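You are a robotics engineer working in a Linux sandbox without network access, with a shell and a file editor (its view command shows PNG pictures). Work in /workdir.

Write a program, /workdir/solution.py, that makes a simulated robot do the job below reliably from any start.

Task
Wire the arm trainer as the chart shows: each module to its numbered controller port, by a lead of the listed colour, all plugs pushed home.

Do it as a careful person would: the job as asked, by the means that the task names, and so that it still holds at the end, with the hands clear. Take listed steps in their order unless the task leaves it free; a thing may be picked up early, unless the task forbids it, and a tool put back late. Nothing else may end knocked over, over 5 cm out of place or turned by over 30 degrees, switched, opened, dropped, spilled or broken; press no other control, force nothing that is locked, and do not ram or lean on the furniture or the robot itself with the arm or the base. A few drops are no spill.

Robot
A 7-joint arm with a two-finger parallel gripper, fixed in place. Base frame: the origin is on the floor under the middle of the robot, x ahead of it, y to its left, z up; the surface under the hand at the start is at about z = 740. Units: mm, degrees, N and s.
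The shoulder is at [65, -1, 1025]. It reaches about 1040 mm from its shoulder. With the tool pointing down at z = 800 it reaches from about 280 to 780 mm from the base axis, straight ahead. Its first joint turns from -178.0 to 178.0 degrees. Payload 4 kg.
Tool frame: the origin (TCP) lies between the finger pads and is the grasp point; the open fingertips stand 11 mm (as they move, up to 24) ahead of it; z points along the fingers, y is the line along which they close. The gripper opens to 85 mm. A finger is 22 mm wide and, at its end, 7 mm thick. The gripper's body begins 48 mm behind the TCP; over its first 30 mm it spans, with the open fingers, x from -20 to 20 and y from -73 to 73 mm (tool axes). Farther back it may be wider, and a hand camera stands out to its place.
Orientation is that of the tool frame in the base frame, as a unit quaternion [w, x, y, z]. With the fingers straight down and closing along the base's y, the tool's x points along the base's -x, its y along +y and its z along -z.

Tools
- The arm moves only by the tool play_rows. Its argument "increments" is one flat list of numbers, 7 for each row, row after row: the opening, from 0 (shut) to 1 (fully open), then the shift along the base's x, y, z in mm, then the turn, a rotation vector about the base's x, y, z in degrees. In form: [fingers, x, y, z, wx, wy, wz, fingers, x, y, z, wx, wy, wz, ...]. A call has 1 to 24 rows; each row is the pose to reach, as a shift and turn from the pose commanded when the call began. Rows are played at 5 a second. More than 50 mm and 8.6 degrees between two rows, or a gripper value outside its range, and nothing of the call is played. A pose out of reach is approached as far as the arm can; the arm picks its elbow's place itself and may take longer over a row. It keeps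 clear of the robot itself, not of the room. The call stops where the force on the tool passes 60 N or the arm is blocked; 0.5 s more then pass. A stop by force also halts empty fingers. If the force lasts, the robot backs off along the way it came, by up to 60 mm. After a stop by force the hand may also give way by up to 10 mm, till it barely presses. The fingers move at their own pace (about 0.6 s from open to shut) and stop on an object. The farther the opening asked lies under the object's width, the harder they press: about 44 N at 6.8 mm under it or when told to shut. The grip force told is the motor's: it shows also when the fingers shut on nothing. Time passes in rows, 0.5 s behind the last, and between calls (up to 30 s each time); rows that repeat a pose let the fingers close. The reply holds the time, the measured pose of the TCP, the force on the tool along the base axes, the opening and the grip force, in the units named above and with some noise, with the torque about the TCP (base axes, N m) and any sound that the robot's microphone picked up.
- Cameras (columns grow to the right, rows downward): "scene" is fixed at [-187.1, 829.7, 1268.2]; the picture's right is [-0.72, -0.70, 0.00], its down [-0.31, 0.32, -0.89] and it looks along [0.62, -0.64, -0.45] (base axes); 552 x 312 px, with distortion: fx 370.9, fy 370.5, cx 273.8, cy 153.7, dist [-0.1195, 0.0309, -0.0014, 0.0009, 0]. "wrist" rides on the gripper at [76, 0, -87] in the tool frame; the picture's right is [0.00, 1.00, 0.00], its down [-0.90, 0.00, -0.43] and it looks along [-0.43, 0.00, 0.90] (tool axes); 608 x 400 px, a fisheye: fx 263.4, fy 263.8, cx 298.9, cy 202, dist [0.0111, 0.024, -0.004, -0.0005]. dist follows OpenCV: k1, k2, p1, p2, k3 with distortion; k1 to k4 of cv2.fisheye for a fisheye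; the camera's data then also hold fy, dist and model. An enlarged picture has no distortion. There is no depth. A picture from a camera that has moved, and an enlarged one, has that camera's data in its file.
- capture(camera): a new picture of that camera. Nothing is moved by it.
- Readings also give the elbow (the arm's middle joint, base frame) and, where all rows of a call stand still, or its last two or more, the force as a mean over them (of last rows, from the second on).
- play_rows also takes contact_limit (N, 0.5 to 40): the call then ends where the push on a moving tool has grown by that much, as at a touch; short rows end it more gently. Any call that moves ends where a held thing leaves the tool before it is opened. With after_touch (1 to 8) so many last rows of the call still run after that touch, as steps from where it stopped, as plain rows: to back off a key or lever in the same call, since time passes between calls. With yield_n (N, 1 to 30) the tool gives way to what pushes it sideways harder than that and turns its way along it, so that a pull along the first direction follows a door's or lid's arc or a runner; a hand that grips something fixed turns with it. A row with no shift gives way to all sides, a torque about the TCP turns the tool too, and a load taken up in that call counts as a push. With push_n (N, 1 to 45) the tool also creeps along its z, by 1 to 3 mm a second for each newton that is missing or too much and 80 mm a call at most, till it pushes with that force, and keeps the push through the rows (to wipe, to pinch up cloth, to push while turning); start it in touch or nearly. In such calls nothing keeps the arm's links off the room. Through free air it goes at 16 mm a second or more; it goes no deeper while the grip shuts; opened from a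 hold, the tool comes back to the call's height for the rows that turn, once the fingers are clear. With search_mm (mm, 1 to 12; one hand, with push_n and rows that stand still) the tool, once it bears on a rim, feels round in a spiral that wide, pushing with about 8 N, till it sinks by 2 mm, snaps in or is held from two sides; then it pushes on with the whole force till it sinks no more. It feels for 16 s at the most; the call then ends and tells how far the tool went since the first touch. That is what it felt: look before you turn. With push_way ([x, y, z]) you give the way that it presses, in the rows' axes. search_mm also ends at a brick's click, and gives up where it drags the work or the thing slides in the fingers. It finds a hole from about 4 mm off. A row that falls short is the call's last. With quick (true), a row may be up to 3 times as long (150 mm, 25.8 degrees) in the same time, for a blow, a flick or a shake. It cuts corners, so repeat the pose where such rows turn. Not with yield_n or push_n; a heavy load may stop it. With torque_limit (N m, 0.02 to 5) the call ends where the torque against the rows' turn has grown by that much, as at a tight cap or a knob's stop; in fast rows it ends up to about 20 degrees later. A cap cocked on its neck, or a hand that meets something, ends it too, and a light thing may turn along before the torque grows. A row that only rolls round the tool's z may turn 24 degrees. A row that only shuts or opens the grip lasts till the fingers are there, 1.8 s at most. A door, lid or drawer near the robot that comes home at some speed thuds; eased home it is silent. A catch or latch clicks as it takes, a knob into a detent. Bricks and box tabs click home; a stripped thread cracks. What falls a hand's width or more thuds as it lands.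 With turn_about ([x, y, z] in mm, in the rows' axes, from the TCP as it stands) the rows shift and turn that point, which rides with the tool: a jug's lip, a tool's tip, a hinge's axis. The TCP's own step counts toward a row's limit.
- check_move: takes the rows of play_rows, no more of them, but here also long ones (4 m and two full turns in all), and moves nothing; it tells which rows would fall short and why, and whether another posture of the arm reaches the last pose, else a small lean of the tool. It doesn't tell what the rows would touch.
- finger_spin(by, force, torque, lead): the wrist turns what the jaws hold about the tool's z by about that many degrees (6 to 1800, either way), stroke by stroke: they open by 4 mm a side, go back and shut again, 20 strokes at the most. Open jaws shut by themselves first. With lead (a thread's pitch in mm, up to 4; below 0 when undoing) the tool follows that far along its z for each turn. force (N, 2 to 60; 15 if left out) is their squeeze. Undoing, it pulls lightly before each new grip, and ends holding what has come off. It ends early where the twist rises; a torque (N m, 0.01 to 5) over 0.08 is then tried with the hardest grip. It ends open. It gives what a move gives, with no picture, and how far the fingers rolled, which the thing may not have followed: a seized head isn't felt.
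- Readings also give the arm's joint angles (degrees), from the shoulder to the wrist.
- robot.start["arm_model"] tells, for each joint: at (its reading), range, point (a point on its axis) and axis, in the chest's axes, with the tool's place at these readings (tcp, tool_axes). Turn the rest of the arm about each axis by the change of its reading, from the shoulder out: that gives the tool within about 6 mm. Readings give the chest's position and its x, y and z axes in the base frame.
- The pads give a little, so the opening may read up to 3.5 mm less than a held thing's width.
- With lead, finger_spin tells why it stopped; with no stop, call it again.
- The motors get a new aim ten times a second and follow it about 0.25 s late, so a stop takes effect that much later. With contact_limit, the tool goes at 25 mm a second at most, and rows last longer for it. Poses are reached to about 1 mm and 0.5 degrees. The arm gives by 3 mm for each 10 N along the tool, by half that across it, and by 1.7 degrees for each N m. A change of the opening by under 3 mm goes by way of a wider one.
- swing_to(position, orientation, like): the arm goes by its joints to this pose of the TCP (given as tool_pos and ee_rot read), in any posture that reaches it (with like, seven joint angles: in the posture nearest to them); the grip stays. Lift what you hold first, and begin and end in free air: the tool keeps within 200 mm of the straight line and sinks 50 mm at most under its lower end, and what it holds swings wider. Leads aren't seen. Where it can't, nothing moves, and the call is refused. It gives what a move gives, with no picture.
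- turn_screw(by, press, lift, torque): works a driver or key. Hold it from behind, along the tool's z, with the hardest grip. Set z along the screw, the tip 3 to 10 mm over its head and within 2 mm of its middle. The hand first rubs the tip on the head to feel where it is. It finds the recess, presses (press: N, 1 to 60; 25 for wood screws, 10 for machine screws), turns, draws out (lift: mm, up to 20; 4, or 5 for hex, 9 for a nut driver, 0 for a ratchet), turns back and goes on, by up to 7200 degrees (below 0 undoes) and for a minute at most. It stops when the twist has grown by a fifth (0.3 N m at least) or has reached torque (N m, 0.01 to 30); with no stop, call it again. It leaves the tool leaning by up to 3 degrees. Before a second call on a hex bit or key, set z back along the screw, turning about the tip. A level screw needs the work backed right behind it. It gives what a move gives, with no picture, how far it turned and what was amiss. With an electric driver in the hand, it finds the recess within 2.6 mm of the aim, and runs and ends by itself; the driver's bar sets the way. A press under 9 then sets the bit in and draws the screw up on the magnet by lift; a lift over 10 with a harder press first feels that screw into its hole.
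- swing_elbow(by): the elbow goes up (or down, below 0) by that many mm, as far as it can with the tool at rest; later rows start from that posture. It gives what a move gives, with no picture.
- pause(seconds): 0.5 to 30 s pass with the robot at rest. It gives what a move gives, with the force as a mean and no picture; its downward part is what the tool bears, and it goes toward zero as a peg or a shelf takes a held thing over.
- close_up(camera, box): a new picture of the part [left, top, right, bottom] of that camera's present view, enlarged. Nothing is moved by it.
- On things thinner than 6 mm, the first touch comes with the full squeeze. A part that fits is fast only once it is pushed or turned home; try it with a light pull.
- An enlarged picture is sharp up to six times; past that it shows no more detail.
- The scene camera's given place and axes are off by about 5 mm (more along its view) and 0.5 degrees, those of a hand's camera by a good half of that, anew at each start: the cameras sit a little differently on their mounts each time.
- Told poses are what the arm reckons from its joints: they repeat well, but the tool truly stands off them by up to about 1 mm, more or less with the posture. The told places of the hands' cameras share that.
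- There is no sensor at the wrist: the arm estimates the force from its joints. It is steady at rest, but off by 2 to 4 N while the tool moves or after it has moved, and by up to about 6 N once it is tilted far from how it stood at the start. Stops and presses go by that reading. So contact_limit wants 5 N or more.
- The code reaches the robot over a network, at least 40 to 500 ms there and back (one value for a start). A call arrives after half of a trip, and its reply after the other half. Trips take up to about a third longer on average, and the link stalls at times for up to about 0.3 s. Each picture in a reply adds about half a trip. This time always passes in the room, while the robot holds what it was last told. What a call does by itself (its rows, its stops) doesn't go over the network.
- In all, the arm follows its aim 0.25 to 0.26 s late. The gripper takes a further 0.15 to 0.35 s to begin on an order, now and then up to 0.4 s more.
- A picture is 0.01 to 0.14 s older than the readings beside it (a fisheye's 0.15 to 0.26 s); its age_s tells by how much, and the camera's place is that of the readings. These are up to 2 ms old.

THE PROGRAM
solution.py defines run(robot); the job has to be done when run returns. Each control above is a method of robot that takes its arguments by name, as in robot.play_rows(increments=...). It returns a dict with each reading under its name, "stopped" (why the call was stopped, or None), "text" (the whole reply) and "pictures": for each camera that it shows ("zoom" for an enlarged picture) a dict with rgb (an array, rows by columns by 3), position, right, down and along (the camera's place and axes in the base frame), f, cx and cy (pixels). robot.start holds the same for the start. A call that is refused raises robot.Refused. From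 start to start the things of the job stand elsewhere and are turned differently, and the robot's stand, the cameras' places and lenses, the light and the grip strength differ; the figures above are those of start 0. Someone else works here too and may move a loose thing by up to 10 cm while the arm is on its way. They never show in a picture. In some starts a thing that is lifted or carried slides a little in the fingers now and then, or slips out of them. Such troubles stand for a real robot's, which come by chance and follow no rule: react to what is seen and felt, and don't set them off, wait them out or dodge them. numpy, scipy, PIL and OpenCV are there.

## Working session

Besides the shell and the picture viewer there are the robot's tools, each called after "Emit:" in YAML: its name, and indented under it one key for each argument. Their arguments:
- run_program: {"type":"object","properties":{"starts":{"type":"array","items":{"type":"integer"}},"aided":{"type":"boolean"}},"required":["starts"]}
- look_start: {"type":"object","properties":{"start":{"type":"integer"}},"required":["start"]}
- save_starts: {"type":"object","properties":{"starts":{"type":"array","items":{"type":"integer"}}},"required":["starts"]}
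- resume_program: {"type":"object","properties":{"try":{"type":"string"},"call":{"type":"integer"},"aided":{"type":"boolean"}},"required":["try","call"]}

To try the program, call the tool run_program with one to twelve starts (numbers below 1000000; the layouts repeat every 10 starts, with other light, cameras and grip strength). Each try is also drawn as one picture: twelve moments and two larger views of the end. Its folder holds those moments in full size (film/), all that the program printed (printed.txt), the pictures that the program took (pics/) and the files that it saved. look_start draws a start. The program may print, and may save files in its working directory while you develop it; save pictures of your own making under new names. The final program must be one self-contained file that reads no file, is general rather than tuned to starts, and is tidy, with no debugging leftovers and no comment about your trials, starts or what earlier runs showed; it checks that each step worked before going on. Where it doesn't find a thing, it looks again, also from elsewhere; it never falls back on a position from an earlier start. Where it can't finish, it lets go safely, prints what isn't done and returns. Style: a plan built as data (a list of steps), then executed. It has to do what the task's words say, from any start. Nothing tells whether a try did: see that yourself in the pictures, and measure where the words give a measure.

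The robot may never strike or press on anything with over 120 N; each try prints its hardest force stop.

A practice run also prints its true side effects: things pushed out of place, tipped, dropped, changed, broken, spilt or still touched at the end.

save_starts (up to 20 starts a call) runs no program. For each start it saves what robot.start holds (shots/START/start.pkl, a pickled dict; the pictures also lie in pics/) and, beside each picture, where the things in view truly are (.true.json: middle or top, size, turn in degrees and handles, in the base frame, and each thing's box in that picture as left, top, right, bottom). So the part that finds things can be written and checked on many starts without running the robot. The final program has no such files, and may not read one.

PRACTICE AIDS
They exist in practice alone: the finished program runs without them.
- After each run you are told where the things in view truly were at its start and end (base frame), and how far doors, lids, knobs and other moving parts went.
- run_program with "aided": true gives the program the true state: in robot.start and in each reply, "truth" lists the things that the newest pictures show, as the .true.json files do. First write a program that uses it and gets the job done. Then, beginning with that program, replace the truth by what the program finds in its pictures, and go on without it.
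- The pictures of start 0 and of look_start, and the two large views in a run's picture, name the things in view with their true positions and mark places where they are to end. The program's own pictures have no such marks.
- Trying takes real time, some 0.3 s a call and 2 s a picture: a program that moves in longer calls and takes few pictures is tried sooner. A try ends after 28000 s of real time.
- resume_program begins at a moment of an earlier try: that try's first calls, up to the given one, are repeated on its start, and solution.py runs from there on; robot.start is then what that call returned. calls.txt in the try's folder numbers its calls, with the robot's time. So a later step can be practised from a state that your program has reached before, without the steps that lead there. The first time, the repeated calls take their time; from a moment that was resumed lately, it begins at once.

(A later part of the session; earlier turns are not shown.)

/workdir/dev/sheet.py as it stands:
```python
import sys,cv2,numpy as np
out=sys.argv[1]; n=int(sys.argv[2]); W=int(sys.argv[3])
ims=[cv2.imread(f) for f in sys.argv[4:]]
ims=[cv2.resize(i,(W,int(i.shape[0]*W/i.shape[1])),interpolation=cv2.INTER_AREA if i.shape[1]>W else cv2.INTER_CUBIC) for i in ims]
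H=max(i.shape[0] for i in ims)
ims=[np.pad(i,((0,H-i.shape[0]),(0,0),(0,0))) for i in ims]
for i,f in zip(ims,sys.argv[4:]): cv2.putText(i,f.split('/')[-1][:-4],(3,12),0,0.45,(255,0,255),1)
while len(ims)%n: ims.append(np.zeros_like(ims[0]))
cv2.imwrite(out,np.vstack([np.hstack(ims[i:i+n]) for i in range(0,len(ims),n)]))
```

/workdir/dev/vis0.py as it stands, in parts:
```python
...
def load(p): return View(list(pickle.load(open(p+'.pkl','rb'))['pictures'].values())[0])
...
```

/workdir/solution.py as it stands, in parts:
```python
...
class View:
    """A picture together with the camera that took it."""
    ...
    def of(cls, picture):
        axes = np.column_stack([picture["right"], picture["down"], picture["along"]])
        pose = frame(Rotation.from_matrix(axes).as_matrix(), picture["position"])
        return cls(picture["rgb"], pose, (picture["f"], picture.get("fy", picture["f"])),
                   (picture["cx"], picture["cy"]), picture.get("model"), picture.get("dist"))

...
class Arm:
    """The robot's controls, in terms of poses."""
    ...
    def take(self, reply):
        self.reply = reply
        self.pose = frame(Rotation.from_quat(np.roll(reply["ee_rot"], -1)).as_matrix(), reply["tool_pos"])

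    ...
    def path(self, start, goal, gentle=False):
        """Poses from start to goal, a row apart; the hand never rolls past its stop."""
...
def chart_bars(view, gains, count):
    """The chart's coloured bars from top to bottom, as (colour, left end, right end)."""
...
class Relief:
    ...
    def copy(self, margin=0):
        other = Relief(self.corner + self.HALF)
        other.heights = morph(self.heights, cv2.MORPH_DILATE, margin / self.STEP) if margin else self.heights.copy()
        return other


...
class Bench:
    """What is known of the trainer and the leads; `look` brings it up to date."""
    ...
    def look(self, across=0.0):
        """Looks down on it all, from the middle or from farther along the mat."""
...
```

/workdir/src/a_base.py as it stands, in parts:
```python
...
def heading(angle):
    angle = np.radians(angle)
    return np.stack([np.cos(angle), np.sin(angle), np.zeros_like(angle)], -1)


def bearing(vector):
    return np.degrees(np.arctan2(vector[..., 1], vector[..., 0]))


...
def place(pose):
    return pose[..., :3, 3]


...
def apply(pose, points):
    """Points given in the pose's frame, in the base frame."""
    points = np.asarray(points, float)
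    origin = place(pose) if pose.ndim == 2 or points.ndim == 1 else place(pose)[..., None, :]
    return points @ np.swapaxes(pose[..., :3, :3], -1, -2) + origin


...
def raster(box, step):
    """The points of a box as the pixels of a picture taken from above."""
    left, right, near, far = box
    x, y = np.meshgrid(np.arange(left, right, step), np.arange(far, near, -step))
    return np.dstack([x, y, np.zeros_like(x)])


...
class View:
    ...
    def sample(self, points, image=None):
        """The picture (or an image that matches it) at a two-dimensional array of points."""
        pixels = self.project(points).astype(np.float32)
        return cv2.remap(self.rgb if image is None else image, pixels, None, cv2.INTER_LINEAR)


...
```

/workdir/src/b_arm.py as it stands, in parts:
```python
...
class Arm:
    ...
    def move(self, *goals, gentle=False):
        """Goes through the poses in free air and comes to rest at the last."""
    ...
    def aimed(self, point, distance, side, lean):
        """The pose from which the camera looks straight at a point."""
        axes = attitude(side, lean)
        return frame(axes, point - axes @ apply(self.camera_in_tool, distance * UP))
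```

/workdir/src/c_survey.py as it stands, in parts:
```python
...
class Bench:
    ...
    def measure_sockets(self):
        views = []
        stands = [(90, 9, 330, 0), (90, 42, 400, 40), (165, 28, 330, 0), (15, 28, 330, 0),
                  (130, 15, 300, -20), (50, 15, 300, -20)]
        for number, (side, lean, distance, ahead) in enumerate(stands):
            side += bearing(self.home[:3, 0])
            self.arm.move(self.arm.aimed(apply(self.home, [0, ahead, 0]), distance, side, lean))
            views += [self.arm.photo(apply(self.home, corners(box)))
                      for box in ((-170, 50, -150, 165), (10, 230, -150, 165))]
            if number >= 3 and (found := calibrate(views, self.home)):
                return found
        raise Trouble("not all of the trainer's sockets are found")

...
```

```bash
        modules = [self.deck @ frame(origin=self.layout[socket]) for socket in self.modules]
        for module in modules:
            self.ground.add(module, MODULE, 0)
        self.solid = self.ground.copy()
        for module in modules:
            self.solid.add(module, MODULE_PART, 27)
        for socket in self.seated:
            self.solid.add(self.deck @ frame(origin=self.layout[socket]), (-7, 7, -7, 7), 36)
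        for rise in range(0, 400, 50):                  # the chart leans back behind the mat
            self.solid.add(self.home, (-340, 340, 205 + rise / 4, 700), rise + 20)
        self.solid.add(self.home, (MAT[1] + 15, 740, -60, 500), 40)     # things may lie beside it

    def lying_at(self, pixel):
        """Where the middle of a plug is that lies on the ground and shows at this pixel."""
        points = self.top.on_level(pixel, np.arange(self.deck[2, 3] + BODY[2], TABLE_Z, -0.5))
        return points[np.argmax(points[:, 2] - BODY[2] <= self.ground.at(points) + 0.01)]

    def find_plugs(self):
        """Finds the loose plugs, and for each the strand of cable that it belongs to."""
        self.loose, self.strands = [], {}
        pale = self.top.rgb.min(2).astype(np.float32) / np.percentile(self.top.rgb, 90)
        bright = self.top.rgb.max(2).astype(np.float32) / np.percentile(self.top.rgb, 90)
        scale = self.top.scale(place(self.home))
        for colour, mask in self.masks.items():
            standing = [self.top.project(self.socket(socket) + BODY[0] * UP)
                        for socket, seated in self.seated.items() if seated == colour]
            joined, found = mask.copy(), []
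            for body in plug_bodies(mask, scale):
                middle = body.mean(0)
                if any(norm(middle - pixel) < 11 * scale for pixel in standing):
                    continue
                sight = Sight(self.top, outline_of(body))
                poses = frame(euler("Z", np.arange(0, 360, 10)), self.lying_at(middle))

                def along(image, start, end):
                    line = np.outer(np.linspace(start, end, 6), [1, 0, 0])
                    return self.top.sample(apply(poses, line), image).mean(1)

                near_cable = morph(mask, cv2.MORPH_DILATE, 2).astype(np.float32)
                evidence = along(pale, 17, 25) - along(bright, -15.5, -19.5) + along(near_cable, -24, -32)
                best = np.argmin(abs(misfit(poses, sight)).mean(1) - 1.5 * evidence)
                pose, errors = fit_plug(poses[best], [sight], (5, 5, 0, 0, 0, 15))
                dbg2("blob", colour, apply(inv(self.home), place(pose)), "err", abs(errors).mean(), "ev", evidence[best])  #D
                if abs(errors).mean() < 2.2 and evidence[best] > 0.2:
                    found.append((pose, sight))
                    ends = np.rint(self.top.project(apply(pose, [0 * BOOT, 1.2 * BOOT]))).astype(int)
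                    cv2.line(joined, *ends.tolist(), 1, 3)
            self.strands[colour] = cv2.connectedComponents(morph(joined, cv2.MORPH_DILATE, 3 * scale))[1]
            self.loose += [Plug(colour, pose, sight, self.strand_at(colour, place(pose))) for pose, sight in found]

    def strand_at(self, colour, point):
        strands = self.strands[colour]
        x, y = np.clip(np.rint(self.top.project(point)).astype(int), 0, np.array(strands.shape[::-1]) - 1)
        return strands[y, x]


E
cat > hook.py <<'E'


# ---- development hooks (not part of the final program)
import time as _time, pickle as _pickle, traceback as _tb
_LOG = open("log.txt", "w"); _N = [0, 0]; _T0 = _time.time(); _ARM = [None]
def _fmt(x):
    if isinstance(x, np.ndarray): return str(np.round(x.astype(float), 2).tolist())
    if isinstance(x, (float, np.floating)): return f"{x:.2f}"
    return str(x)
def dbg(*a):
    print(f"[{_N[0]}]", *map(_fmt, a), file=_LOG, flush=True)
def dbg2(*a): dbg("  ..", *a)
def dbg_top(bench):
    im = bench.top.rgb.copy()
    for p in bench.loose:
        a, b = np.rint(bench.top.project(apply(p.pose, [[0, 0, 0], [40, 0, 0]]))).astype(int).tolist()
        cv2.arrowedLine(im, a, b, (255, 0, 255), 1); cv2.putText(im, str(p.strand), a, 0, 0.5, (255, 255, 255), 1)
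    cv2.imwrite(f"top{_N[0]:04d}.jpg", im[80:-80, 130:-130, ::-1], [1, 88])
    state = {k: v for k, v in bench.__dict__.items() if k in ("home", "deck", "layout", "ports", "modules", "seated", "gains", "marks")}
    state["mount"] = bench.arm.mount
    _pickle.dump(state, open(f"state{_N[0]:04d}.pkl", "wb"))
class _Rec:
    def __init__(s, robot):
        s.robot = robot; s.start = robot.start; s.Refused = robot.Refused
        s.f = open("calls.pkl", "wb"); _pickle.dump(("start", {}, robot.start), s.f)
    def __getattr__(s, name):
        def call(**k):
            _N[0] += 1
            try: r = getattr(s.robot, name)(**k)
            except s.Refused as e:
                dbg("REFUSED", name, e); _pickle.dump((name, k, str(e)), s.f); raise
            _pickle.dump((name, k, r), s.f); s.f.flush()
            if "tool_pos" in r:
                extra = [l for l in r["text"].split("\n") if l.startswith(("heard", "stopped", "out of"))]
                dbg2(name, len(k.get("increments", [])) // 7, "t", r["t"], "real", int(_time.time() - _T0), "p", r["tool_pos"], "F", r["force"], "o", r["opening"], "q", np.round(r["joint angles"]).astype(int).tolist(), *[e[:90] for e in extra])
            return r
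        return call
_run = run
def run(robot):
    try: _run(_Rec(robot))
    except Exception:
        dbg("CRASH", _tb.format_exc()); raise
    dbg("END cpu", _time.process_time(), "real", _time.time() - _T0)
E
cat > ../build.py <<'E'
"""build.py [final | extra.py ...]: joins src/ into solution.py"""
import sys,glob,re
text=''.join(open(f).read() for f in sorted(glob.glob('/workdir/src/[a-z]_*.py')))
if sys.argv[1:2]==['final']:
    text=''.join(l for l in text.splitlines(True) if not l.rstrip().endswith('#D')).rstrip()+'\n'
else:
    text+=''.join(open(f).read() for f in sys.argv[1:])+open('/workdir/src/hook.py').read()
open('/workdir/solution.py','w').write(text); compile(text,'solution.py','exec'); print(len(text.splitlines()),'lines')
E
cat > ../dev/t1.py <<'E'
def run(robot):
    arm=Arm(robot); bench=Bench(arm); w=bench.read_wiring()
    for c,p,m in w: dbg(c,bench.layout[p].round(),bench.layout[m].round())
    dbg('loose',len(bench.loose),'gains',bench.gains)
E
cd /workdir; python build.py dev/t1.py; python - <<'E'
import sys,pickle,numpy as np,os,time
os.chdir('/tmp'); sys.path.insert(0,'/workdir')
import solution as S
class R: pass
for s in (0,3,7):
    r=R(); r.start=pickle.load(open(f'/workdir/shots/{s}/start.pkl','rb'))
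    a=S.Arm(r); t=time.time(); d=S.find_mat(r.start['pictures'].values())
    print(a.shoulder,a.upper,a.fore,a.hand,a.posture(a.pose).round(),r.start['joint angles'],S.place(d),S.bearing(d[:3,0]),time.time()-t, pickle.load(open(f'/workdir/runs/005_start{s}/C.pkl','rb')))
    for side,lean,dist,ahead in [(90, 9, 330, 0), (90, 42, 400, 40), (165, 28, 330, 0), (15, 28, 330, 0),(130, 15, 300, -20), (50, 15, 300, -20),(90,58,460,190)]:
        T=a.aimed(S.apply(d,[0,ahead,0]),dist,side+S.bearing(d[:3,0]),lean); print('  ',a.strain(T).round(1),S.apply(np.linalg.inv(d),S.place(T)).round(),a.posture(T).round(),len(a.path(a.pose,T)))
E
```

```text
856 lines
[ 5.9800e+01 -1.0000e-01  1.0249e+03] 420.73204061492635 314.42280451646633 309.5004038769578 [81.  7.  0. 92. -0. 81. 99.] [81.0, 7.1, -0.2, 92.0, 0.0, 80.9, 98.9] [540. 260. 780.] -46.0 0.37749338150024414 (array([540., 260., 780.]), -46)
   0.0 [ -0.  31. 219.] [28. 32.  0. 72. -3. 67. 17.] 18
   1.7 [ -0. -73. 268.] [ 13.   3.   0. 119. -47.  28.  67.] 18
   0.0 [ 40. -11. 217.] [ 10.  41.   0.  63. -26.  87. 113.] 11
   0.0 [-40. -11. 217.] [ 48.  27.   0.  87.  31.  64. -93.] 27
   0.0 [ -2. -18. 192.] [ 20.  28.   0.  85. -15.  61.  71.] 13
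   0.0 [  2. -18. 192.] [ 32.  24.   0.  91.   9.  51. -33.] 23
   2.5 [ -0. -25. 277.] [  13.    8.    0.  127. -106.   27.  126.] 19
[6.0100e+01 1.0000e-01 1.0249e+03] 420.78662050973054 314.35486317218005 309.5003231016084 [ 16.  20.   0.  87.   0.  73. 164.] [-15.4, 26.9, -47.4, 85.5, 20.0, 76.4, 146.3] [600. 190. 780.] -43.99999999999999 0.37587809562683105 (array([590., 200., 780.]), -44)
   0.0 [ -0.  32. 220.] [19. 36.  0. 65. -4. 71. 29.] 17
   0.0 [ -0. -73. 268.] [ -2.  10.   0. 110. -50.  40.  82.] 18
   2.7 [ 40. -11. 218.] [  3.  50.   0.  44. -25.  99. 117.] 9
   0.0 [-40. -11. 218.] [ 37.  26.   0.  89.  31.  57. -81.] 27
   0.0 [ -2. -18. 192.] [ 11.  34.   0.  76. -16.  68.  81.] 12
   0.0 [  2. -18. 192.] [ 20.  27.   0.  87.   5.  52. -17.] 22
   0.0 [ -0. -25. 277.] [ -3.  15.   0. 117. -88.  40. 119.] 19
[  60.1    0.  1024.9] 420.7862877994005 314.4118954492657 309.5001453957655 [ 63.  22.   0.  81.  -0.  77. 117.] [61.1, 22.4, -2.8, 80.7, 1.1, 76.9, 116.1] [630. 210. 780.] -42.0 0.3379087448120117 (array([630., 200., 780.]), -42)
   0.0 [ -0.  33. 220.] [20. 42.  0. 54. -4. 76. 29.] 17
   0.0 [ -0. -72. 269.] [  0.  15.   0. 104. -49.  41.  80.] 18
   17.1 [ 39. -11. 218.] [  5.  59.   0.  26. -26. 108. 113.] 10
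   0.0 [-39. -10. 218.] [ 36.  30.   0.  82.  30.  58. -77.] 27
   0.0 [ -3. -17. 192.] [ 12.  39.   0.  66. -15.  72.  80.] 12
   0.0 [  2. -17. 192.] [ 21.  32.   0.  79.   4.  55. -15.] 22
   0.0 [ -0. -24. 278.] [ -0.  19.   0. 111. -86.  40. 115.] 19
```

```bash
cd /workdir; python - <<'E'
p='src/c_survey.py'; s=open(p).read()
s=s.replace('''        stands = [(90, 9, 330, 0), (90, 42, 400, 40), (165, 28, 330, 0), (15, 28, 330, 0),
                  (130, 15, 300, -20), (50, 15, 300, -20)]
        for number, (side, lean, distance, ahead) in enumerate(stands):
            side += bearing(self.home[:3, 0])
            self.arm.move(self.arm.aimed(apply(self.home, [0, ahead, 0]), distance, side, lean))
''','''        stands = [(155, 30, 320), (90, 20, 340), (20, 30, 320), (90, 48, 380), (130, 15, 300), (50, 15, 300)]
        for number, (side, lean, distance) in enumerate(stands):
            side += bearing(self.home[:3, 0])
            self.arm.move(self.arm.aimed(place(self.home) - 70 * heading(side), distance, side, lean))
''')
open(p,'w').write(s)
E
python build.py dev/t1.py
```

```text
855 lines
```

Emit:
run_program:
  starts: [10,13,17,15]

```text
start 10: the program crashed; ended at 62 s after 36 calls; force stops 0; side effects: none; picture: runs/008_start10/film.png
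truly, at the start (base frame, mm): orange lead middle [334.0, 578.0, 753.0]; orange plug middle [386.0, 497.0, 756.0], turned -40.0 degrees; orange plug middle [413.0, 523.0, 756.0], turned -50.0 degrees; orange lead middle [894.0, 101.0, 753.0]; orange plug middle [815.0, 155.0, 756.0], turned -43.0 degrees; orange plug middle [842.0, 182.0, 756.0], turned -48.0 degrees; yellow lead middle [178.0, 428.0, 753.0]; yellow plug middle [230.0, 347.0, 756.0], turned -40.0 degrees; yellow plug middle [257.0, 373.0, 756.0], turned -50.0 degrees; yellow lead middle [738.0, -49.0, 753.0]; yellow plug middle [660.0, 5.0, 756.0], turned -43.0 degrees; yellow plug middle [687.0, 32.0, 756.0], turned -48.0 degrees; blue lead middle [386.0, 628.0, 753.0]; blue plug middle [437.0, 547.0, 756.0], turned -39.0 degrees; blue plug middle [465.0, 573.0, 756.0], turned -48.0 degrees; blue lead middle [790.0, 1.0, 753.0]
truly, at the end (base frame, mm): orange lead middle [334.0, 578.0, 753.0]; orange plug middle [386.0, 497.0, 756.0], turned -40.0 degrees; orange plug middle [413.0, 523.0, 756.0], turned -50.0 degrees; orange lead middle [894.0, 101.0, 753.0]; orange plug middle [815.0, 155.0, 756.0], turned -43.0 degrees; orange plug middle [842.0, 182.0, 756.0], turned -48.0 degrees; yellow lead middle [178.0, 428.0, 753.0]; yellow plug middle [230.0, 347.0, 756.0], turned -40.0 degrees; yellow plug middle [257.0, 373.0, 756.0], turned -50.0 degrees; yellow lead middle [738.0, -49.0, 753.0]; yellow plug middle [660.0, 5.0, 756.0], turned -43.0 degrees; yellow plug middle [687.0, 32.0, 756.0], turned -48.0 degrees; blue lead middle [386.0, 628.0, 753.0]; blue plug middle [437.0, 547.0, 756.0], turned -39.0 degrees; blue plug middle [465.0, 573.0, 756.0], turned -48.0 degrees; blue lead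 middle [790.0, 1.0, 753.0]
Traceback (most recent call last):
  File "solution.py", line 852, in run
    try: _run(_Rec(robot))
         ~~~~^^^^^^^^^^^^^
  File "solution.py", line 810, in run
    arm=Arm(robot); bench=Bench(arm); w=bench.read_wiring()
                                        ~~~~~~~~~~~~~~~~~^^
  File "solution.py", line 681, in read_wiring
    raise reason
  File "solution.py", line 675, in read_wiring
    colours, chart_numbers, chart_names = zip(*read_chart(self.arm, self.home, self.gains, len(names)))
                                               ~~~~~~~~~~^^^^^^^^^^^^^^^^^^^^^^^^^^^^^^^^^^^^^^^^^^^^^
  File "solution.py", line 567, in read_chart
    extent = chart_layout(chart_bars(wide, gains, count))(grid((-0.4, 2.2), (-0.8, count - 0.2)))[0]
             ~~~~~~~~~~~~^^^^^^^^^^^^^^^^^^^^^^^^^^^^^^^^
  File "solution.py", line 560, in chart_layout
    raise Trouble("the chart's rows aren't made out")
<run_path>.Trouble: the chart's rows aren't made out

start 13: the program crashed; ended at 42 s after 35 calls; force stops 0; side effects: none; picture: runs/008_start13/film.png
truly, at the start (base frame, mm): orange lead middle [389.0, 501.0, 753.0]; orange plug middle [443.0, 421.0, 756.0], turned -39.0 degrees; orange plug middle [470.0, 448.0, 756.0], turned -48.0 degrees; orange lead middle [961.0, 37.0, 753.0]; orange plug middle [881.0, 90.0, 756.0], turned -41.0 degrees; orange plug middle [908.0, 117.0, 756.0], turned -46.0 degrees; yellow lead middle [237.0, 347.0, 753.0]; yellow plug middle [291.0, 267.0, 756.0], turned -39.0 degrees; yellow plug middle [318.0, 294.0, 756.0], turned -48.0 degrees; yellow lead middle [809.0, -116.0, 753.0]; yellow plug middle [729.0, -64.0, 756.0], turned -41.0 degrees; yellow plug middle [756.0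, -37.0, 756.0], turned -46.0 degrees; blue lead middle [440.0, 552.0, 753.0]; blue plug middle [494.0, 472.0, 756.0], turned -37.0 degrees; blue plug middle [520.0, 499.0, 756.0], turned -46.0 degrees; blue lead middle [860.0, -65.0, 753.0]
truly, at the end (base frame, mm): orange lead middle [389.0, 501.0, 753.0]; orange plug middle [443.0, 421.0, 756.0], turned -39.0 degrees; orange plug middle [470.0, 448.0, 756.0], turned -48.0 degrees; orange lead middle [961.0, 37.0, 753.0]; orange plug middle [881.0, 90.0, 756.0], turned -41.0 degrees; orange plug middle [908.0, 117.0, 756.0], turned -46.0 degrees; yellow lead middle [237.0, 347.0, 753.0]; yellow plug middle [291.0, 267.0, 756.0], turned -39.0 degrees; yellow plug middle [318.0, 294.0, 756.0], turned -48.0 degrees; yellow lead middle [809.0, -116.0, 753.0]; yellow plug middle [729.0, -64.0, 756.0], turned -41.0 degrees; yellow plug middle [756.0, -37.0, 756.0], turned -46.0 degrees; blue lead middle [440.0, 552.0, 753.0]; blue plug middle [494.0, 472.0, 756.0], turned -37.0 degrees; blue plug middle [520.0, 499.0, 756.0], turned -46.0 degrees; blue lead middle [860.0, -65.0, 753.0]
Traceback (most recent call last):
  File "solution.py", line 852, in run
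    try: _run(_Rec(robot))
         ~~~~^^^^^^^^^^^^^
  File "solution.py", line 810, in run
    arm=Arm(robot); bench=Bench(arm); w=bench.read_wiring()
                                        ~~~~~~~~~~~~~~~~~^^
  File "solution.py", line 681, in read_wiring
    raise reason
  File "solution.py", line 675, in read_wiring
    colours, chart_numbers, chart_names = zip(*read_chart(self.arm, self.home, self.gains, len(names)))
                                               ~~~~~~~~~~^^^^^^^^^^^^^^^^^^^^^^^^^^^^^^^^^^^^^^^^^^^^^
  File "solution.py", line 567, in read_chart
    extent = chart_layout(chart_bars(wide, gains, count))(grid((-0.4, 2.2), (-0.8, count - 0.2)))[0]
             ~~~~~~~~~~~~^^^^^^^^^^^^^^^^^^^^^^^^^^^^^^^^
  File "solution.py", line 560, in chart_layout
    raise Trouble("the chart's rows aren't made out")
<run_path>.Trouble: the chart's rows aren't made out

start 17: the program crashed; ended at 52 s after 35 calls; force stops 0; side effects: none; picture: runs/008_start17/film.png
truly, at the start (base frame, mm): orange lead middle [403.0, 499.0, 753.0]; orange plug middle [457.0, 419.0, 756.0], turned -38.0 degrees; orange plug middle [484.0, 446.0, 756.0], turned -48.0 degrees; orange lead middle [976.0, 37.0, 753.0]; orange plug middle [896.0, 90.0, 756.0], turned -41.0 degrees; orange plug middle [923.0, 117.0, 756.0], turned -46.0 degrees; yellow lead middle [252.0, 345.0, 753.0]; yellow plug middle [306.0, 265.0, 756.0], turned -38.0 degrees; yellow plug middle [333.0, 292.0, 756.0], turned -48.0 degrees; yellow lead middle [825.0, -117.0, 753.0]; yellow plug middle [771.0, -37.0, 756.0], turned -46.0 degrees; blue lead middle [453.0, 550.0, 753.0]; blue plug middle [508.0, 471.0, 756.0], turned -37.0 degrees; blue plug middle [534.0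, 498.0, 756.0], turned -46.0 degrees; blue lead middle [876.0, -65.0, 753.0]; blue plug middle [795.0, -13.0, 756.0], turned -40.0 degrees
truly, at the end (base frame, mm): orange lead middle [403.0, 499.0, 753.0]; orange plug middle [457.0, 419.0, 756.0], turned -38.0 degrees; orange plug middle [484.0, 446.0, 756.0], turned -48.0 degrees; orange lead middle [976.0, 37.0, 753.0]; orange plug middle [896.0, 90.0, 756.0], turned -41.0 degrees; orange plug middle [923.0, 117.0, 756.0], turned -46.0 degrees; yellow lead middle [252.0, 345.0, 753.0]; yellow plug middle [306.0, 265.0, 756.0], turned -38.0 degrees; yellow plug middle [333.0, 292.0, 756.0], turned -48.0 degrees; yellow lead middle [825.0, -117.0, 753.0]; yellow plug middle [745.0, -65.0, 756.0], turned -41.0 degrees; blue lead middle [453.0, 550.0, 753.0]; blue plug middle [508.0, 471.0, 756.0], turned -37.0 degrees; blue plug middle [534.0, 498.0, 756.0], turned -46.0 degrees; blue lead middle [876.0, -65.0, 753.0]; blue plug middle [795.0, -13.0, 756.0], turned -40.0 degrees
Traceback (most recent call last):
  File "solution.py", line 852, in run
    try: _run(_Rec(robot))
         ~~~~^^^^^^^^^^^^^
  File "solution.py", line 810, in run
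    arm=Arm(robot); bench=Bench(arm); w=bench.read_wiring()
                                        ~~~~~~~~~~~~~~~~~^^
  File "solution.py", line 681, in read_wiring
    raise reason
  File "solution.py", line 675, in read_wiring
    colours, chart_numbers, chart_names = zip(*read_chart(self.arm, self.home, self.gains, len(names)))
                                               ~~~~~~~~~~^^^^^^^^^^^^^^^^^^^^^^^^^^^^^^^^^^^^^^^^^^^^^
  File "solution.py", line 567, in read_chart
    extent = chart_layout(chart_bars(wide, gains, count))(grid((-0.4, 2.2), (-0.8, count - 0.2)))[0]
             ~~~~~~~~~~~~^^^^^^^^^^^^^^^^^^^^^^^^^^^^^^^^
  File "solution.py", line 560, in chart_layout
    raise Trouble("the chart's rows aren't made out")
<run_path>.Trouble: the chart's rows aren't made out

start 15: the program crashed; ended at 62 s after 36 calls; force stops 0; side effects: none; picture: runs/008_start15/film.png
truly, at the start (base frame, mm): orange lead middle [329.0, 499.0, 753.0]; orange plug middle [383.0, 419.0, 756.0], turned -39.0 degrees; orange plug middle [410.0, 446.0, 756.0], turned -48.0 degrees; orange lead middle [901.0, 35.0, 753.0]; orange plug middle [820.0, 87.0, 756.0], turned -41.0 degrees; orange plug middle [847.0, 114.0, 756.0], turned -47.0 degrees; yellow lead middle [177.0, 346.0, 753.0]; yellow plug middle [231.0, 266.0, 756.0], turned -39.0 degrees; yellow plug middle [258.0, 293.0, 756.0], turned -48.0 degrees; yellow plug middle [668.0, -66.0, 756.0], turned -41.0 degrees; blue lead middle [380.0, 550.0, 753.0]; blue plug middle [434.0, 470.0, 756.0], turned -38.0 degrees; blue plug middle [461.0, 497.0, 756.0], turned -47.0 degrees; blue lead middle [799.0, -67.0, 753.0]; blue plug middle [719.0, -15.0, 756.0], turned -40.0 degrees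; green lead middle [228.0, 396.0, 753.0]
truly, at the end (base frame, mm): orange lead middle [329.0, 499.0, 753.0]; orange plug middle [383.0, 419.0, 756.0], turned -39.0 degrees; orange plug middle [410.0, 446.0, 756.0], turned -48.0 degrees; orange lead middle [901.0, 35.0, 753.0]; orange plug middle [820.0, 87.0, 756.0], turned -41.0 degrees; orange plug middle [847.0, 114.0, 756.0], turned -47.0 degrees; yellow lead middle [177.0, 346.0, 753.0]; yellow plug middle [231.0, 266.0, 756.0], turned -39.0 degrees; yellow plug middle [258.0, 293.0, 756.0], turned -48.0 degrees; yellow plug middle [668.0, -66.0, 756.0], turned -41.0 degrees; blue lead middle [380.0, 550.0, 753.0]; blue plug middle [434.0, 470.0, 756.0], turned -38.0 degrees; blue plug middle [461.0, 497.0, 756.0], turned -47.0 degrees; blue lead middle [799.0, -67.0, 753.0]; blue plug middle [719.0, -15.0, 756.0], turned -40.0 degrees; green lead middle [228.0, 396.0, 753.0]
Traceback (most recent call last):
  File "solution.py", line 852, in run
    try: _run(_Rec(robot))
         ~~~~^^^^^^^^^^^^^
  File "solution.py", line 810, in run
    arm=Arm(robot); bench=Bench(arm); w=bench.read_wiring()
                                        ~~~~~~~~~~~~~~~~~^^
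  File "solution.py", line 681, in read_wiring
    raise reason
  File "solution.py", line 675, in read_wiring
    colours, chart_numbers, chart_names = zip(*read_chart(self.arm, self.home, self.gains, len(names)))
                                               ~~~~~~~~~~^^^^^^^^^^^^^^^^^^^^^^^^^^^^^^^^^^^^^^^^^^^^^
  File "solution.py", line 567, in read_chart
    extent = chart_layout(chart_bars(wide, gains, count))(grid((-0.4, 2.2), (-0.8, count - 0.2)))[0]
             ~~~~~~~~~~~~^^^^^^^^^^^^^^^^^^^^^^^^^^^^^^^^
  File "solution.py", line 560, in chart_layout
    raise Trouble("the chart's rows aren't made out")
<run_path>.Trouble: the chart's rows aren't made out
```

```bash
cd /workdir; sed -i 's/dbg("CRASH", _tb.format_exc()); raise/dbg("CRASH", _tb.format_exc()); print("CRASH")/' src/hook.py; grep -v "\.\. " runs/008_start1?/log.txt | grep -v "^runs[^:]*:  " | cut -c1-220 | grep -v Traceback | head -30; grep "blob" runs/008_start10/log.txt | head -22 | cut -c1-120; ls runs/008_start10/pics | grep png | tr '\n' ' '
```

```text
runs/008_start10/log.txt:[14] SWING [451.0, 182.3, 1066.9] from [451.0, 182.3, 1066.9] [134.5, -26.2, 88.5, 99.5, 28.2, 66.2, -6.8]
runs/008_start10/log.txt:[18] deck [-0.0, 0.0, 0.0] 0.00 marks 1106
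runs/008_start10/log.txt:[18] mount [-1.33, -1.25, -7.57] [0.09, -0.01, 0.03] deck [536.94, 264.42, 779.31] -46.02
runs/008_start10/log.txt:[22] deck [-0.26, -0.22, 0.0] -0.03 marks 569
runs/008_start10/log.txt:[24] chart the chart's rows aren't made out
runs/008_start10/log.txt:[28] deck [-0.1, 0.01, 0.0] -0.01 marks 548
runs/008_start10/log.txt:[30] chart the chart's rows aren't made out
runs/008_start10/log.txt:[34] deck [0.03, -0.04, 0.0] -0.02 marks 526
runs/008_start10/log.txt:[36] chart the chart's rows aren't made out
runs/008_start10/log.txt:<run_path>.Trouble: the chart's rows aren't made out
runs/008_start10/log.txt:
runs/008_start13/log.txt:[17] deck [-0.0, 0.0, 0.0] -0.00 marks 1079
runs/008_start13/log.txt:[17] mount [-0.87, 2.65, 0.64] [-0.17, 0.22, -0.05] deck [599.58, 191.73, 779.3] -44.51
runs/008_start13/log.txt:[21] deck [0.0, -0.02, 0.0] -0.00 marks 613
runs/008_start13/log.txt:[23] chart the chart's rows aren't made out
runs/008_start13/log.txt:[27] deck [-0.65, -0.01, 0.0] -0.01 marks 540
runs/008_start13/log.txt:[29] chart the chart's rows aren't made out
runs/008_start13/log.txt:[33] deck [0.74, 0.06, 0.0] 0.02 marks 511
runs/008_start13/log.txt:[35] chart the chart's rows aren't made out
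runs/008_start13/log.txt:<run_path>.Trouble: the chart's rows aren't made out
runs/008_start13/log.txt:
runs/008_start15/log.txt:[14] SWING [453.3, 105.7, 1068.6] from [453.3, 105.7, 1068.6] [123.1, -37.8, 74.3, 101.5, 38.3, 74.6, -7.7]
runs/008_start15/log.txt:[18] deck [-0.0, -0.0, 0.0] -0.00 marks 1040
runs/008_start15/log.txt:[18] mount [1.16, 1.8, -0.02] [-0.24, -0.34, 0.03] deck [538.3, 189.17, 781.4] -45.02
runs/008_start15/log.txt:[22] deck [0.23, -0.12, 0.0] 0.01 marks 617
runs/008_start15/log.txt:[24] chart the chart's rows aren't made out
runs/008_start15/log.txt:[28] deck [0.41, -0.52, 0.0] 0.02 marks 472
runs/008_start15/log.txt:[30] chart the chart's rows aren't made out
runs/008_start15/log.txt:[34] deck [-0.35, 0.58, 0.0] -0.03 marks 519
runs/008_start15/log.txt:[36] chart the chart's rows aren't made out
[18]   .. blob red [-275.61, 19.39, -23.0] err 0.90 ev 1.28
[18]   .. blob red [-275.57, -18.64, -23.0] err 1.13 ev 1.36
[18]   .. blob red [274.99, -124.58, -23.0] err 0.81 ev 1.16
[18]   .. blob red [275.01, -162.48, -23.0] err 0.92 ev 1.18
[18]   .. blob orange [273.97, 162.34, -23.0] err 0.52 ev 1.35
[18]   .. blob orange [273.95, 124.64, -23.0] err 0.56 ev 1.26
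[18]   .. blob orange [-275.63, 91.24, -23.0] err 1.01 ev 1.23
[18]   .. blob orange [-275.81, 53.27, -23.0] err 1.08 ev 1.39
[18]   .. blob yellow [274.83, -52.15, -23.0] err 0.92 ev 1.17
[18]   .. blob yellow [274.98, -90.15, -23.0] err 1.02 ev 1.22
[18]   .. blob yellow [-276.12, -124.72, -23.0] err 1.04 ev 1.32
[18]   .. blob yellow [-274.87, -162.21, -23.0] err 1.06 ev 1.37
[18]   .. blob green [274.06, 90.8, -23.0] err 0.68 ev 1.26
[18]   .. blob green [274.35, 53.24, -23.0] err 0.88 ev 1.19
[18]   .. blob green [-276.18, -52.56, -23.0] err 1.73 ev 1.34
[18]   .. blob green [-275.99, -90.95, -23.0] err 1.87 ev 1.27
[18]   .. blob green [-193.44, -94.64, 6.0] err 7.82 ev 1.23
[18]   .. blob green [-177.23, -104.25, 6.0] err 0.50 ev -0.16
[18]   .. blob blue [-274.72, 162.13, -23.0] err 0.87 ev 0.89
[18]   .. blob blue [-275.02, 124.57, -23.0] err 1.05 ev 0.99
[18]   .. blob blue [274.57, 19.29, -23.0] err 1.50 ev 1.04
[18]   .. blob blue [274.81, -18.39, -23.0] err 1.68 ev 0.92
000_scene.png 000_wrist.png 004_zoom.png 005_zoom.png 007_zoom.png 008_zoom.png 011_zoom.png 012_zoom.png 015_zoom.png 016_zoom.png 020_zoom.png 021_zoom.png 022_zoom.png 024_zoom.png 025_zoom.png 027_zoom.png 030_zoom.png 032_zoom.png 033_zoom.png 035_zoom.png 038_zoom.png 040_zoom.png 041_zoom.png 042_zoom.png 045_zoom.png 
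```

```bash
cd /workdir; python dev/sheet.py v/a.png 2 608 runs/008_start10/pics/030_zoom.png runs/008_start15/pics/030_zoom.png;  python - <<'E'
import cv2,numpy as np
a=cv2.imread('v/a.png'); b=cv2.imread('runs/008_start15/top0018.jpg'); W=max(a.shape[1],b.shape[1])
cv2.imwrite('v/a.png',np.vstack([np.pad(x,((0,0),(0,W-x.shape[1]),(0,0))) for x in (a,b)]))
E
```

```text
[ WARN:0@0.032] global loadsave.cpp:275 findDecoder imread_('runs/008_start15/pics/030_zoom.png'): can't open/read file: check file path/integrity
Traceback (most recent call last):
  File "/workdir/dev/sheet.py", line 4, in <module>
    ims=[cv2.resize(i,(W,int(i.shape[0]*W/i.shape[1])),interpolation=cv2.INTER_AREA if i.shape[1]>W else cv2.INTER_CUBIC) for i in ims]
                             ^^^^^^^
AttributeError: 'NoneType' object has no attribute 'shape'
```

View /workdir/v/a.png

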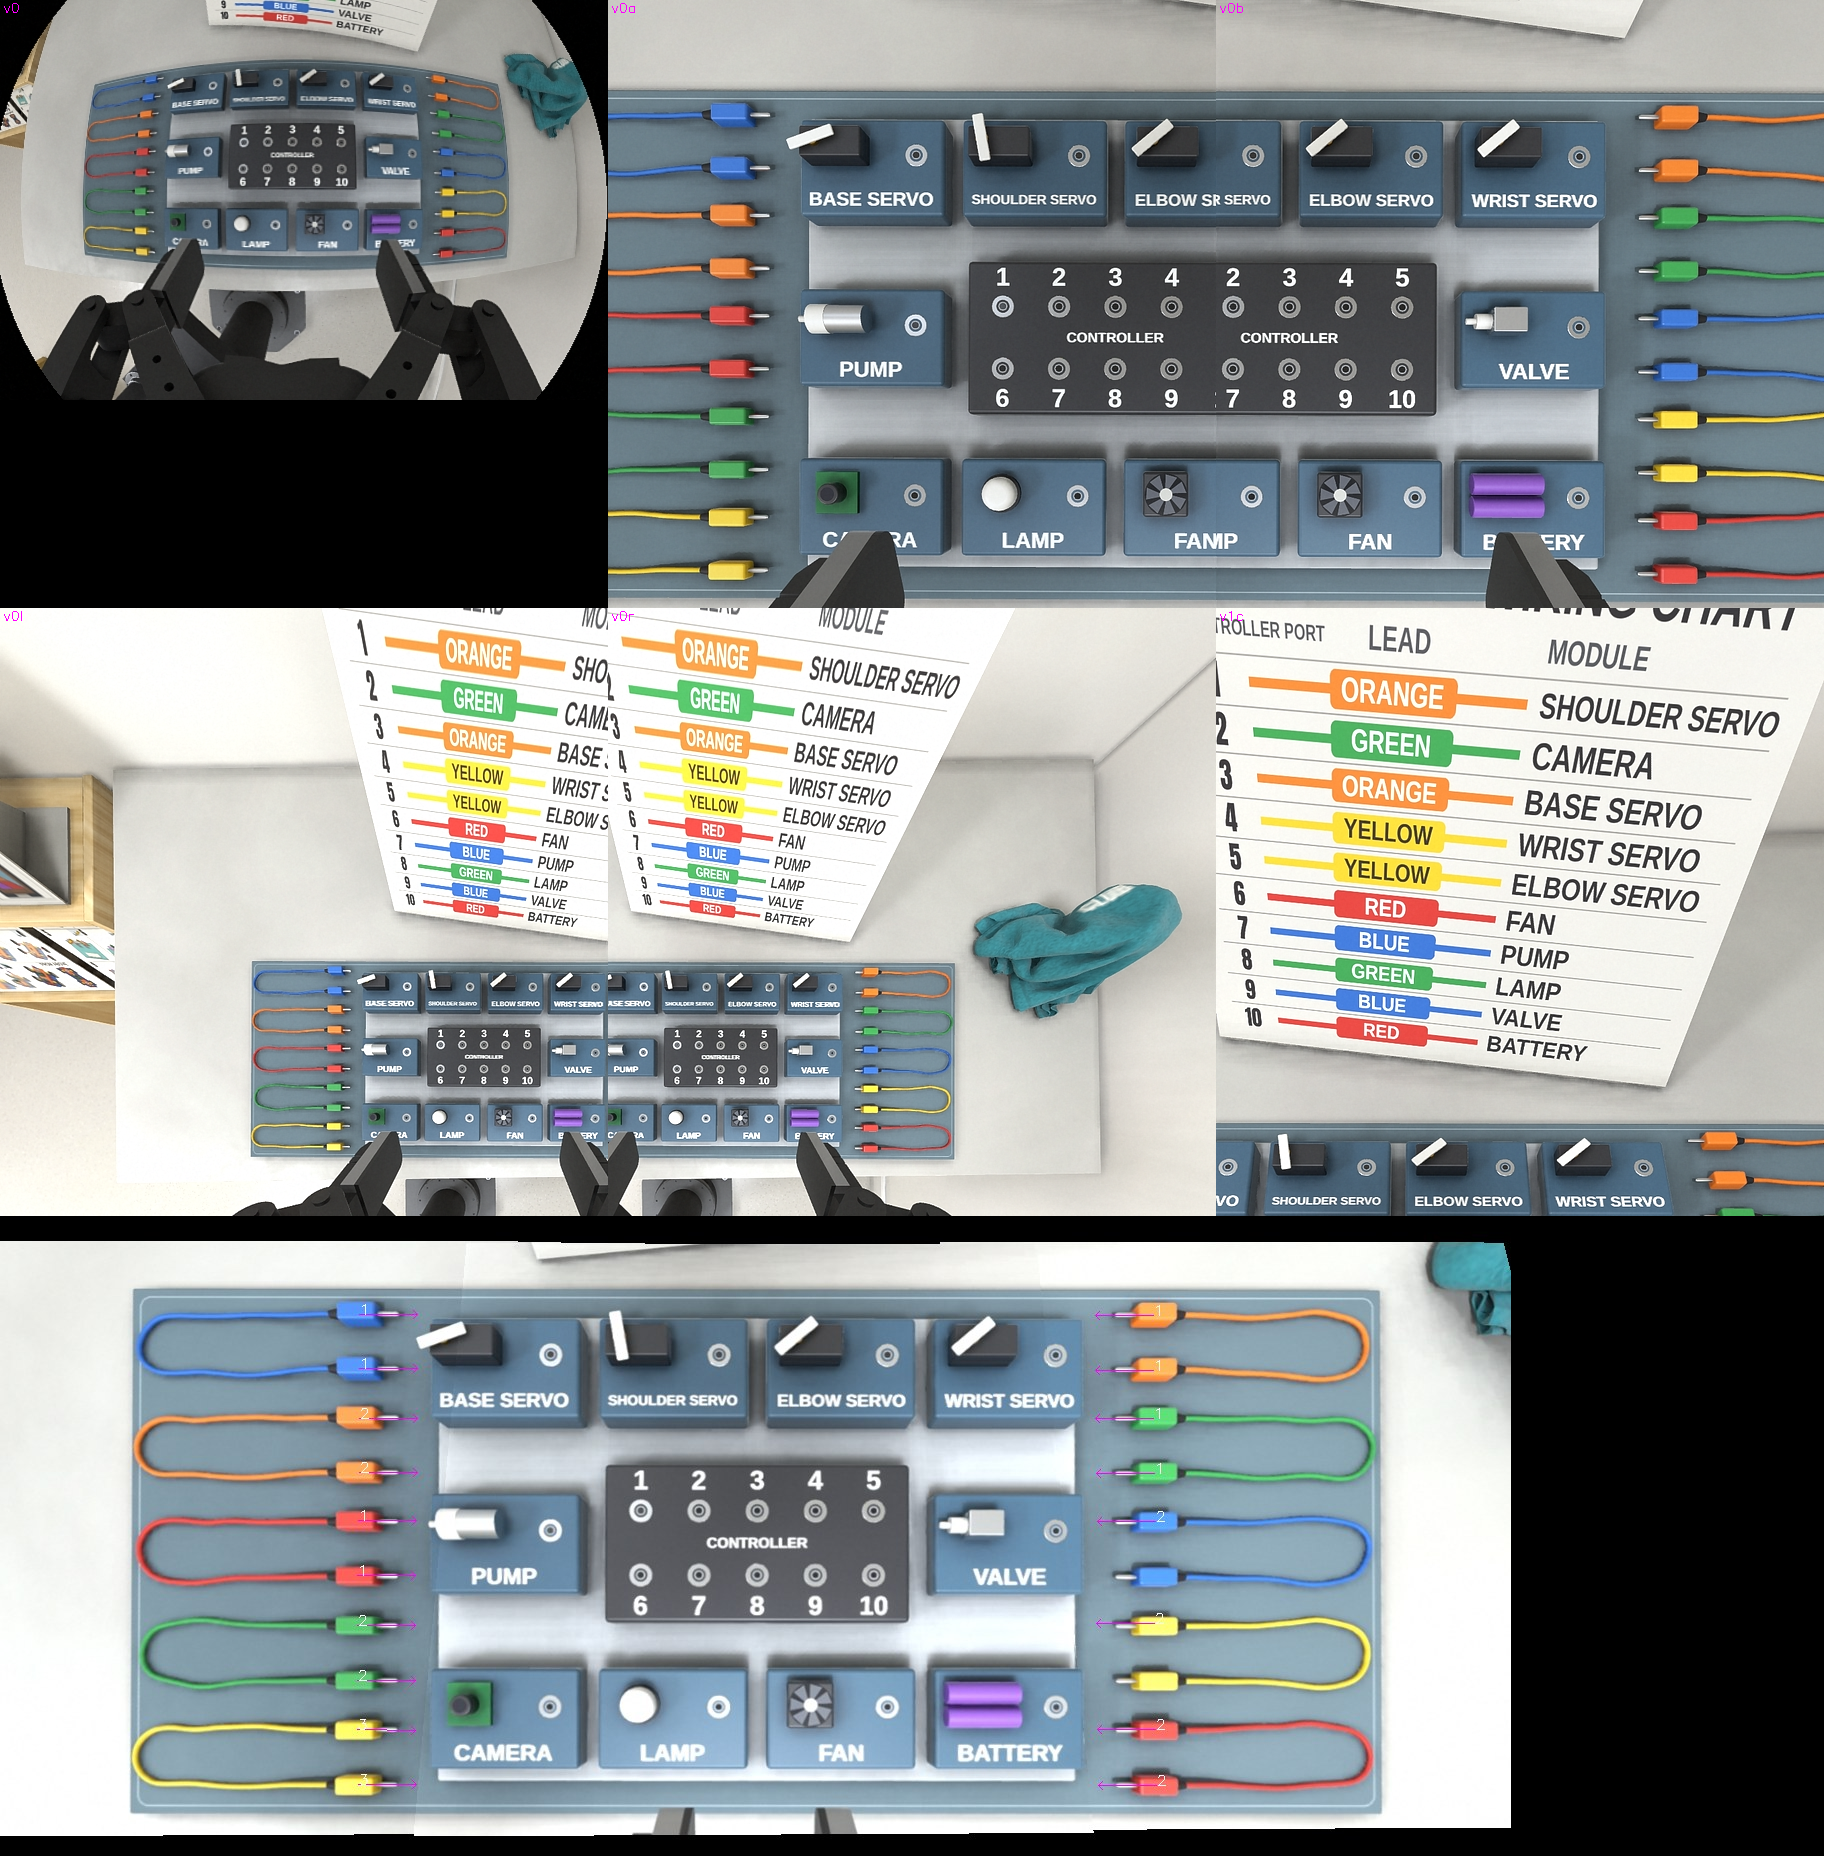

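```bash
cd /workdir; cat > dev/rp.py <<'E'
"""offline helpers: S = the built solution, calls(run) = recorded calls"""
import sys,os,pickle,numpy as np,cv2
os.makedirs('/tmp/rp',exist_ok=True); os.chdir('/tmp/rp'); sys.path.insert(0,'/workdir')
import solution as S
from numpy.linalg import inv,norm
np.set_printoptions(precision=2,suppress=True,linewidth=200)
def calls(run):
    out=[]
    with open(f'/workdir/runs/{run}/calls.pkl','rb') as f:
        while True:
            try: out.append(pickle.load(f))
            except EOFError: return out
def state(run,n=None):
    fs=sorted(f for f in os.listdir(f'/workdir/runs/{run}') if f.startswith('state') and (n is None or int(f[5:9])<=n))
    return pickle.load(open(f'/workdir/runs/{run}/{fs[-1]}','rb'))
def view(c,n,mount=np.eye(4)):
    v=S.View.of(list(c[n][2]['pictures'].values())[0]); v.pose=v.pose@mount; return v
class Fake:
    class Refused(Exception): pass
    def __init__(s,c,at=0): s.c=c; s.start=c[0][2]; s.i=at
    def __getattr__(s,name):
        def f(**k):
            s.i+=1
            while s.c[s.i][0]!=name: s.i+=1
            return s.c[s.i][2]
        return f
def pose_at(c,n):
    while not(isinstance(c[n][2],dict) and 'tool_pos' in c[n][2]): n-=1
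    return c[n][2]
def bench_at(run,n,c=None):
    """the bench as it was after the look that ended with call n"""
    c=c or calls(run); b=S.Bench.__new__(S.Bench); b.arm=S.Arm(Fake(c,n-3)); st=state(run,n); b.arm.mount=st.pop('mount'); b.__dict__.update(st)
    b.arm.take(pose_at(c,n)); b.arm.move=lambda *a,**k:None; b.arm.unwind=lambda:None
    b.look(); return b
def sheet(ims,n,W,out='a',names=None):
    ims=[cv2.resize(i if i.ndim==3 else cv2.cvtColor(i,cv2.COLOR_GRAY2RGB),(W,int(i.shape[0]*W/i.shape[1])),interpolation=cv2.INTER_AREA if i.shape[1]>W else cv2.INTER_LINEAR) for i in ims]
    for i,t in zip(ims,names or []): cv2.putText(i,str(t),(3,12),0,0.45,(255,0,255),1)
    rows=[]
    for k in range(0,len(ims),n):
        r=ims[k:k+n]; H=max(i.shape[0] for i in r); r=np.hstack([np.pad(i,((0,H-i.shape[0]),(0,0),(0,0))) for i in r]); rows.append(np.pad(r,((0,0),(0,n*W-r.shape[1]),(0,0))))
    cv2.imwrite(f'/workdir/v/{out}.png',np.vstack(rows)[...,::-1])
E
cat > /tmp/t.py <<'E'
import sys; sys.path.insert(0,'/workdir/dev')
from rp import *
ims=[]
for r,n in (('008_start10',24),('008_start15',24),('008_start13',23)):
    c=calls(r); v=view(c,n); im=v.rgb.copy(); st=state(r)
    print(st['gains'])
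    for col,a,b in S.chart_bars(v,st['gains'],10): cv2.line(im,tuple(a.astype(int)),tuple(b.astype(int)),(0,0,0),1)
    ims.append(im)
sheet(ims,3,450)
E
python /tmp/t.py
```

```text
[1.05 1.01 0.94]
[1.04 1.   0.96]
[1.   1.01 0.99]
```

View /workdir/v/a.png

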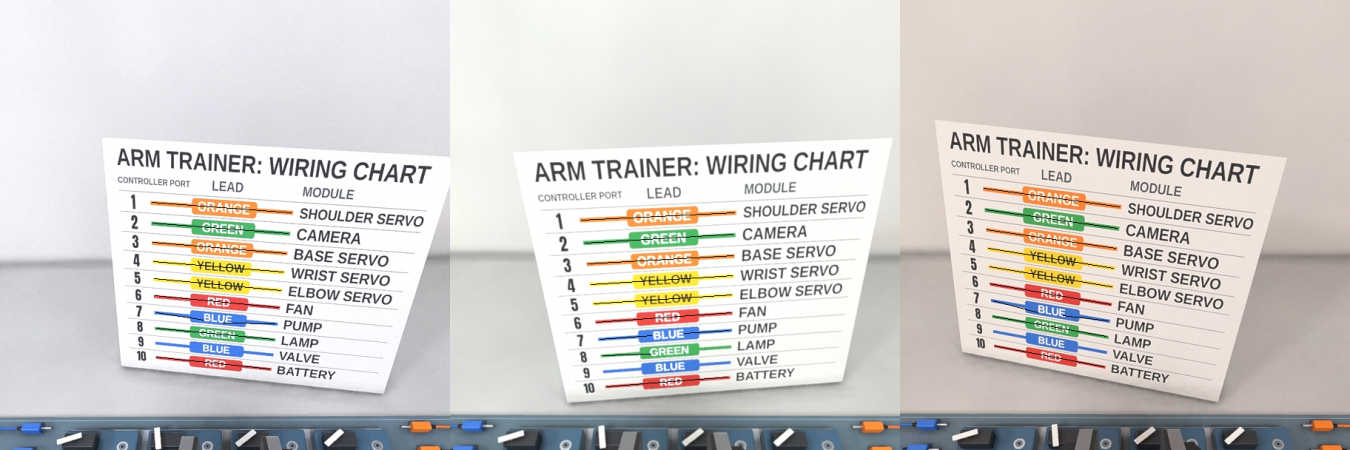

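```bash
cd /workdir; cat > /tmp/t.py <<'E'
import sys; sys.path.insert(0,'/workdir/dev')
from rp import *
S.dbg=lambda *a:None
pl=np.full((500,1000,3),255,np.uint8)
def put(px,col,off):
    px=px.astype(float)+.5; m=px.max(1); x=(px[:,2]-px[:,1])/m; y=(px[:,1]-px[:,0])/m
    for a,b,mm in zip(x,y,m):
        pl[int(np.clip(450-b*800,0,499)),int(np.clip(50+a*600,0,499))]=col
        pl[int(np.clip(480-mm*1.7,0,499)),int(np.clip(550+a*600,0,999))]=col
for r in ('008_start10','008_start15','008_start13','008_start17'):
    c=calls(r); n=int(sorted(f for f in os.listdir('/workdir/runs/'+r) if f.startswith('state'))[0][5:9]); b=bench_at(r,n,c)
    im=cv2.GaussianBlur(b.top.rgb*b.gains.astype(np.float32),(0,0),.6)
    def px(u,v,du,dv,z): return b.top.sample(S.apply(b.home,S.raster((u-du,u+du,v-dv,v+dv),.7)+[0,0,z]),im).reshape(-1,3)
    bg=np.vstack([px(0,0,440,180,-29)]); 
    mod=px(0,0,240,175,0)[::3]; hsv=cv2.cvtColor(mod[None],cv2.COLOR_RGB2HSV)[0]; mod=mod[(hsv[:,0]<240)&(hsv[:,0]>170)&(hsv[:,2]>35)]
    put(mod,(120,120,120),0)
    out=[r]
    for name,locs in dict(blue=[(-275,163),(-275,125),(275,19),(275,-19)],yellow=[(-275,-163),(-275,-125),(275,-53),(275,-91)],green=[(-275,-53),(-275,-91),(275,53),(275,91)],orange=[(-275,53),(-275,91),(275,163),(275,125)],red=[(-275,19),(-275,-19),(275,-125),(275,-163)]).items():
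        P=np.vstack([px(u,v,11,5,z) for u,v in locs for z in (-17,-27)]); h=cv2.cvtColor(P[None],cv2.COLOR_RGB2HSV)[0]
        hue=(h[:,0]+60)%360-60
        out.append(f"{name} h{np.percentile(hue,[3,97]).round()} s{np.percentile(h[:,1],[3,50]).round(2)}")
        if name=='blue': Pb=P
    put(Pb,(0,0,255),0); print(*out)
for x in (0.2,0.3,0.4): 
    for o in (50,550): pl[:,int(o+x*600)]=(255,0,0)
pl[450]=0; pl[450-160]=0
sheet([pl],1,1000)
E
python /tmp/t.py
```

```text
008_start10 blue h[216. 218.] s[0.5  0.65] yellow h[45. 52.] s[0.53 0.67] green h[127. 133.] s[0.41 0.53] orange h[21. 26.] s[0.54 0.73] red h[1. 3.] s[0.54 0.69]
008_start15 blue h[211. 218.] s[0.39 0.62] yellow h[45. 56.] s[0.48 0.57] green h[127. 133.] s[0.38 0.52] orange h[21. 33.] s[0.27 0.67] red h[2. 4.] s[0.49 0.63]
008_start13 blue h[211. 218.] s[0.24 0.65] yellow h[45. 58.] s[0.31 0.6 ] green h[127. 170.] s[0.16 0.53] orange h[ 20. 203.] s[0.1  0.68] red h[1. 4.] s[0.33 0.68]
008_start17 blue h[216. 218.] s[0.51 0.64] yellow h[44. 56.] s[0.51 0.63] green h[126. 133.] s[0.41 0.52] orange h[20. 27.] s[0.52 0.72] red h[1. 4.] s[0.51 0.68]
```

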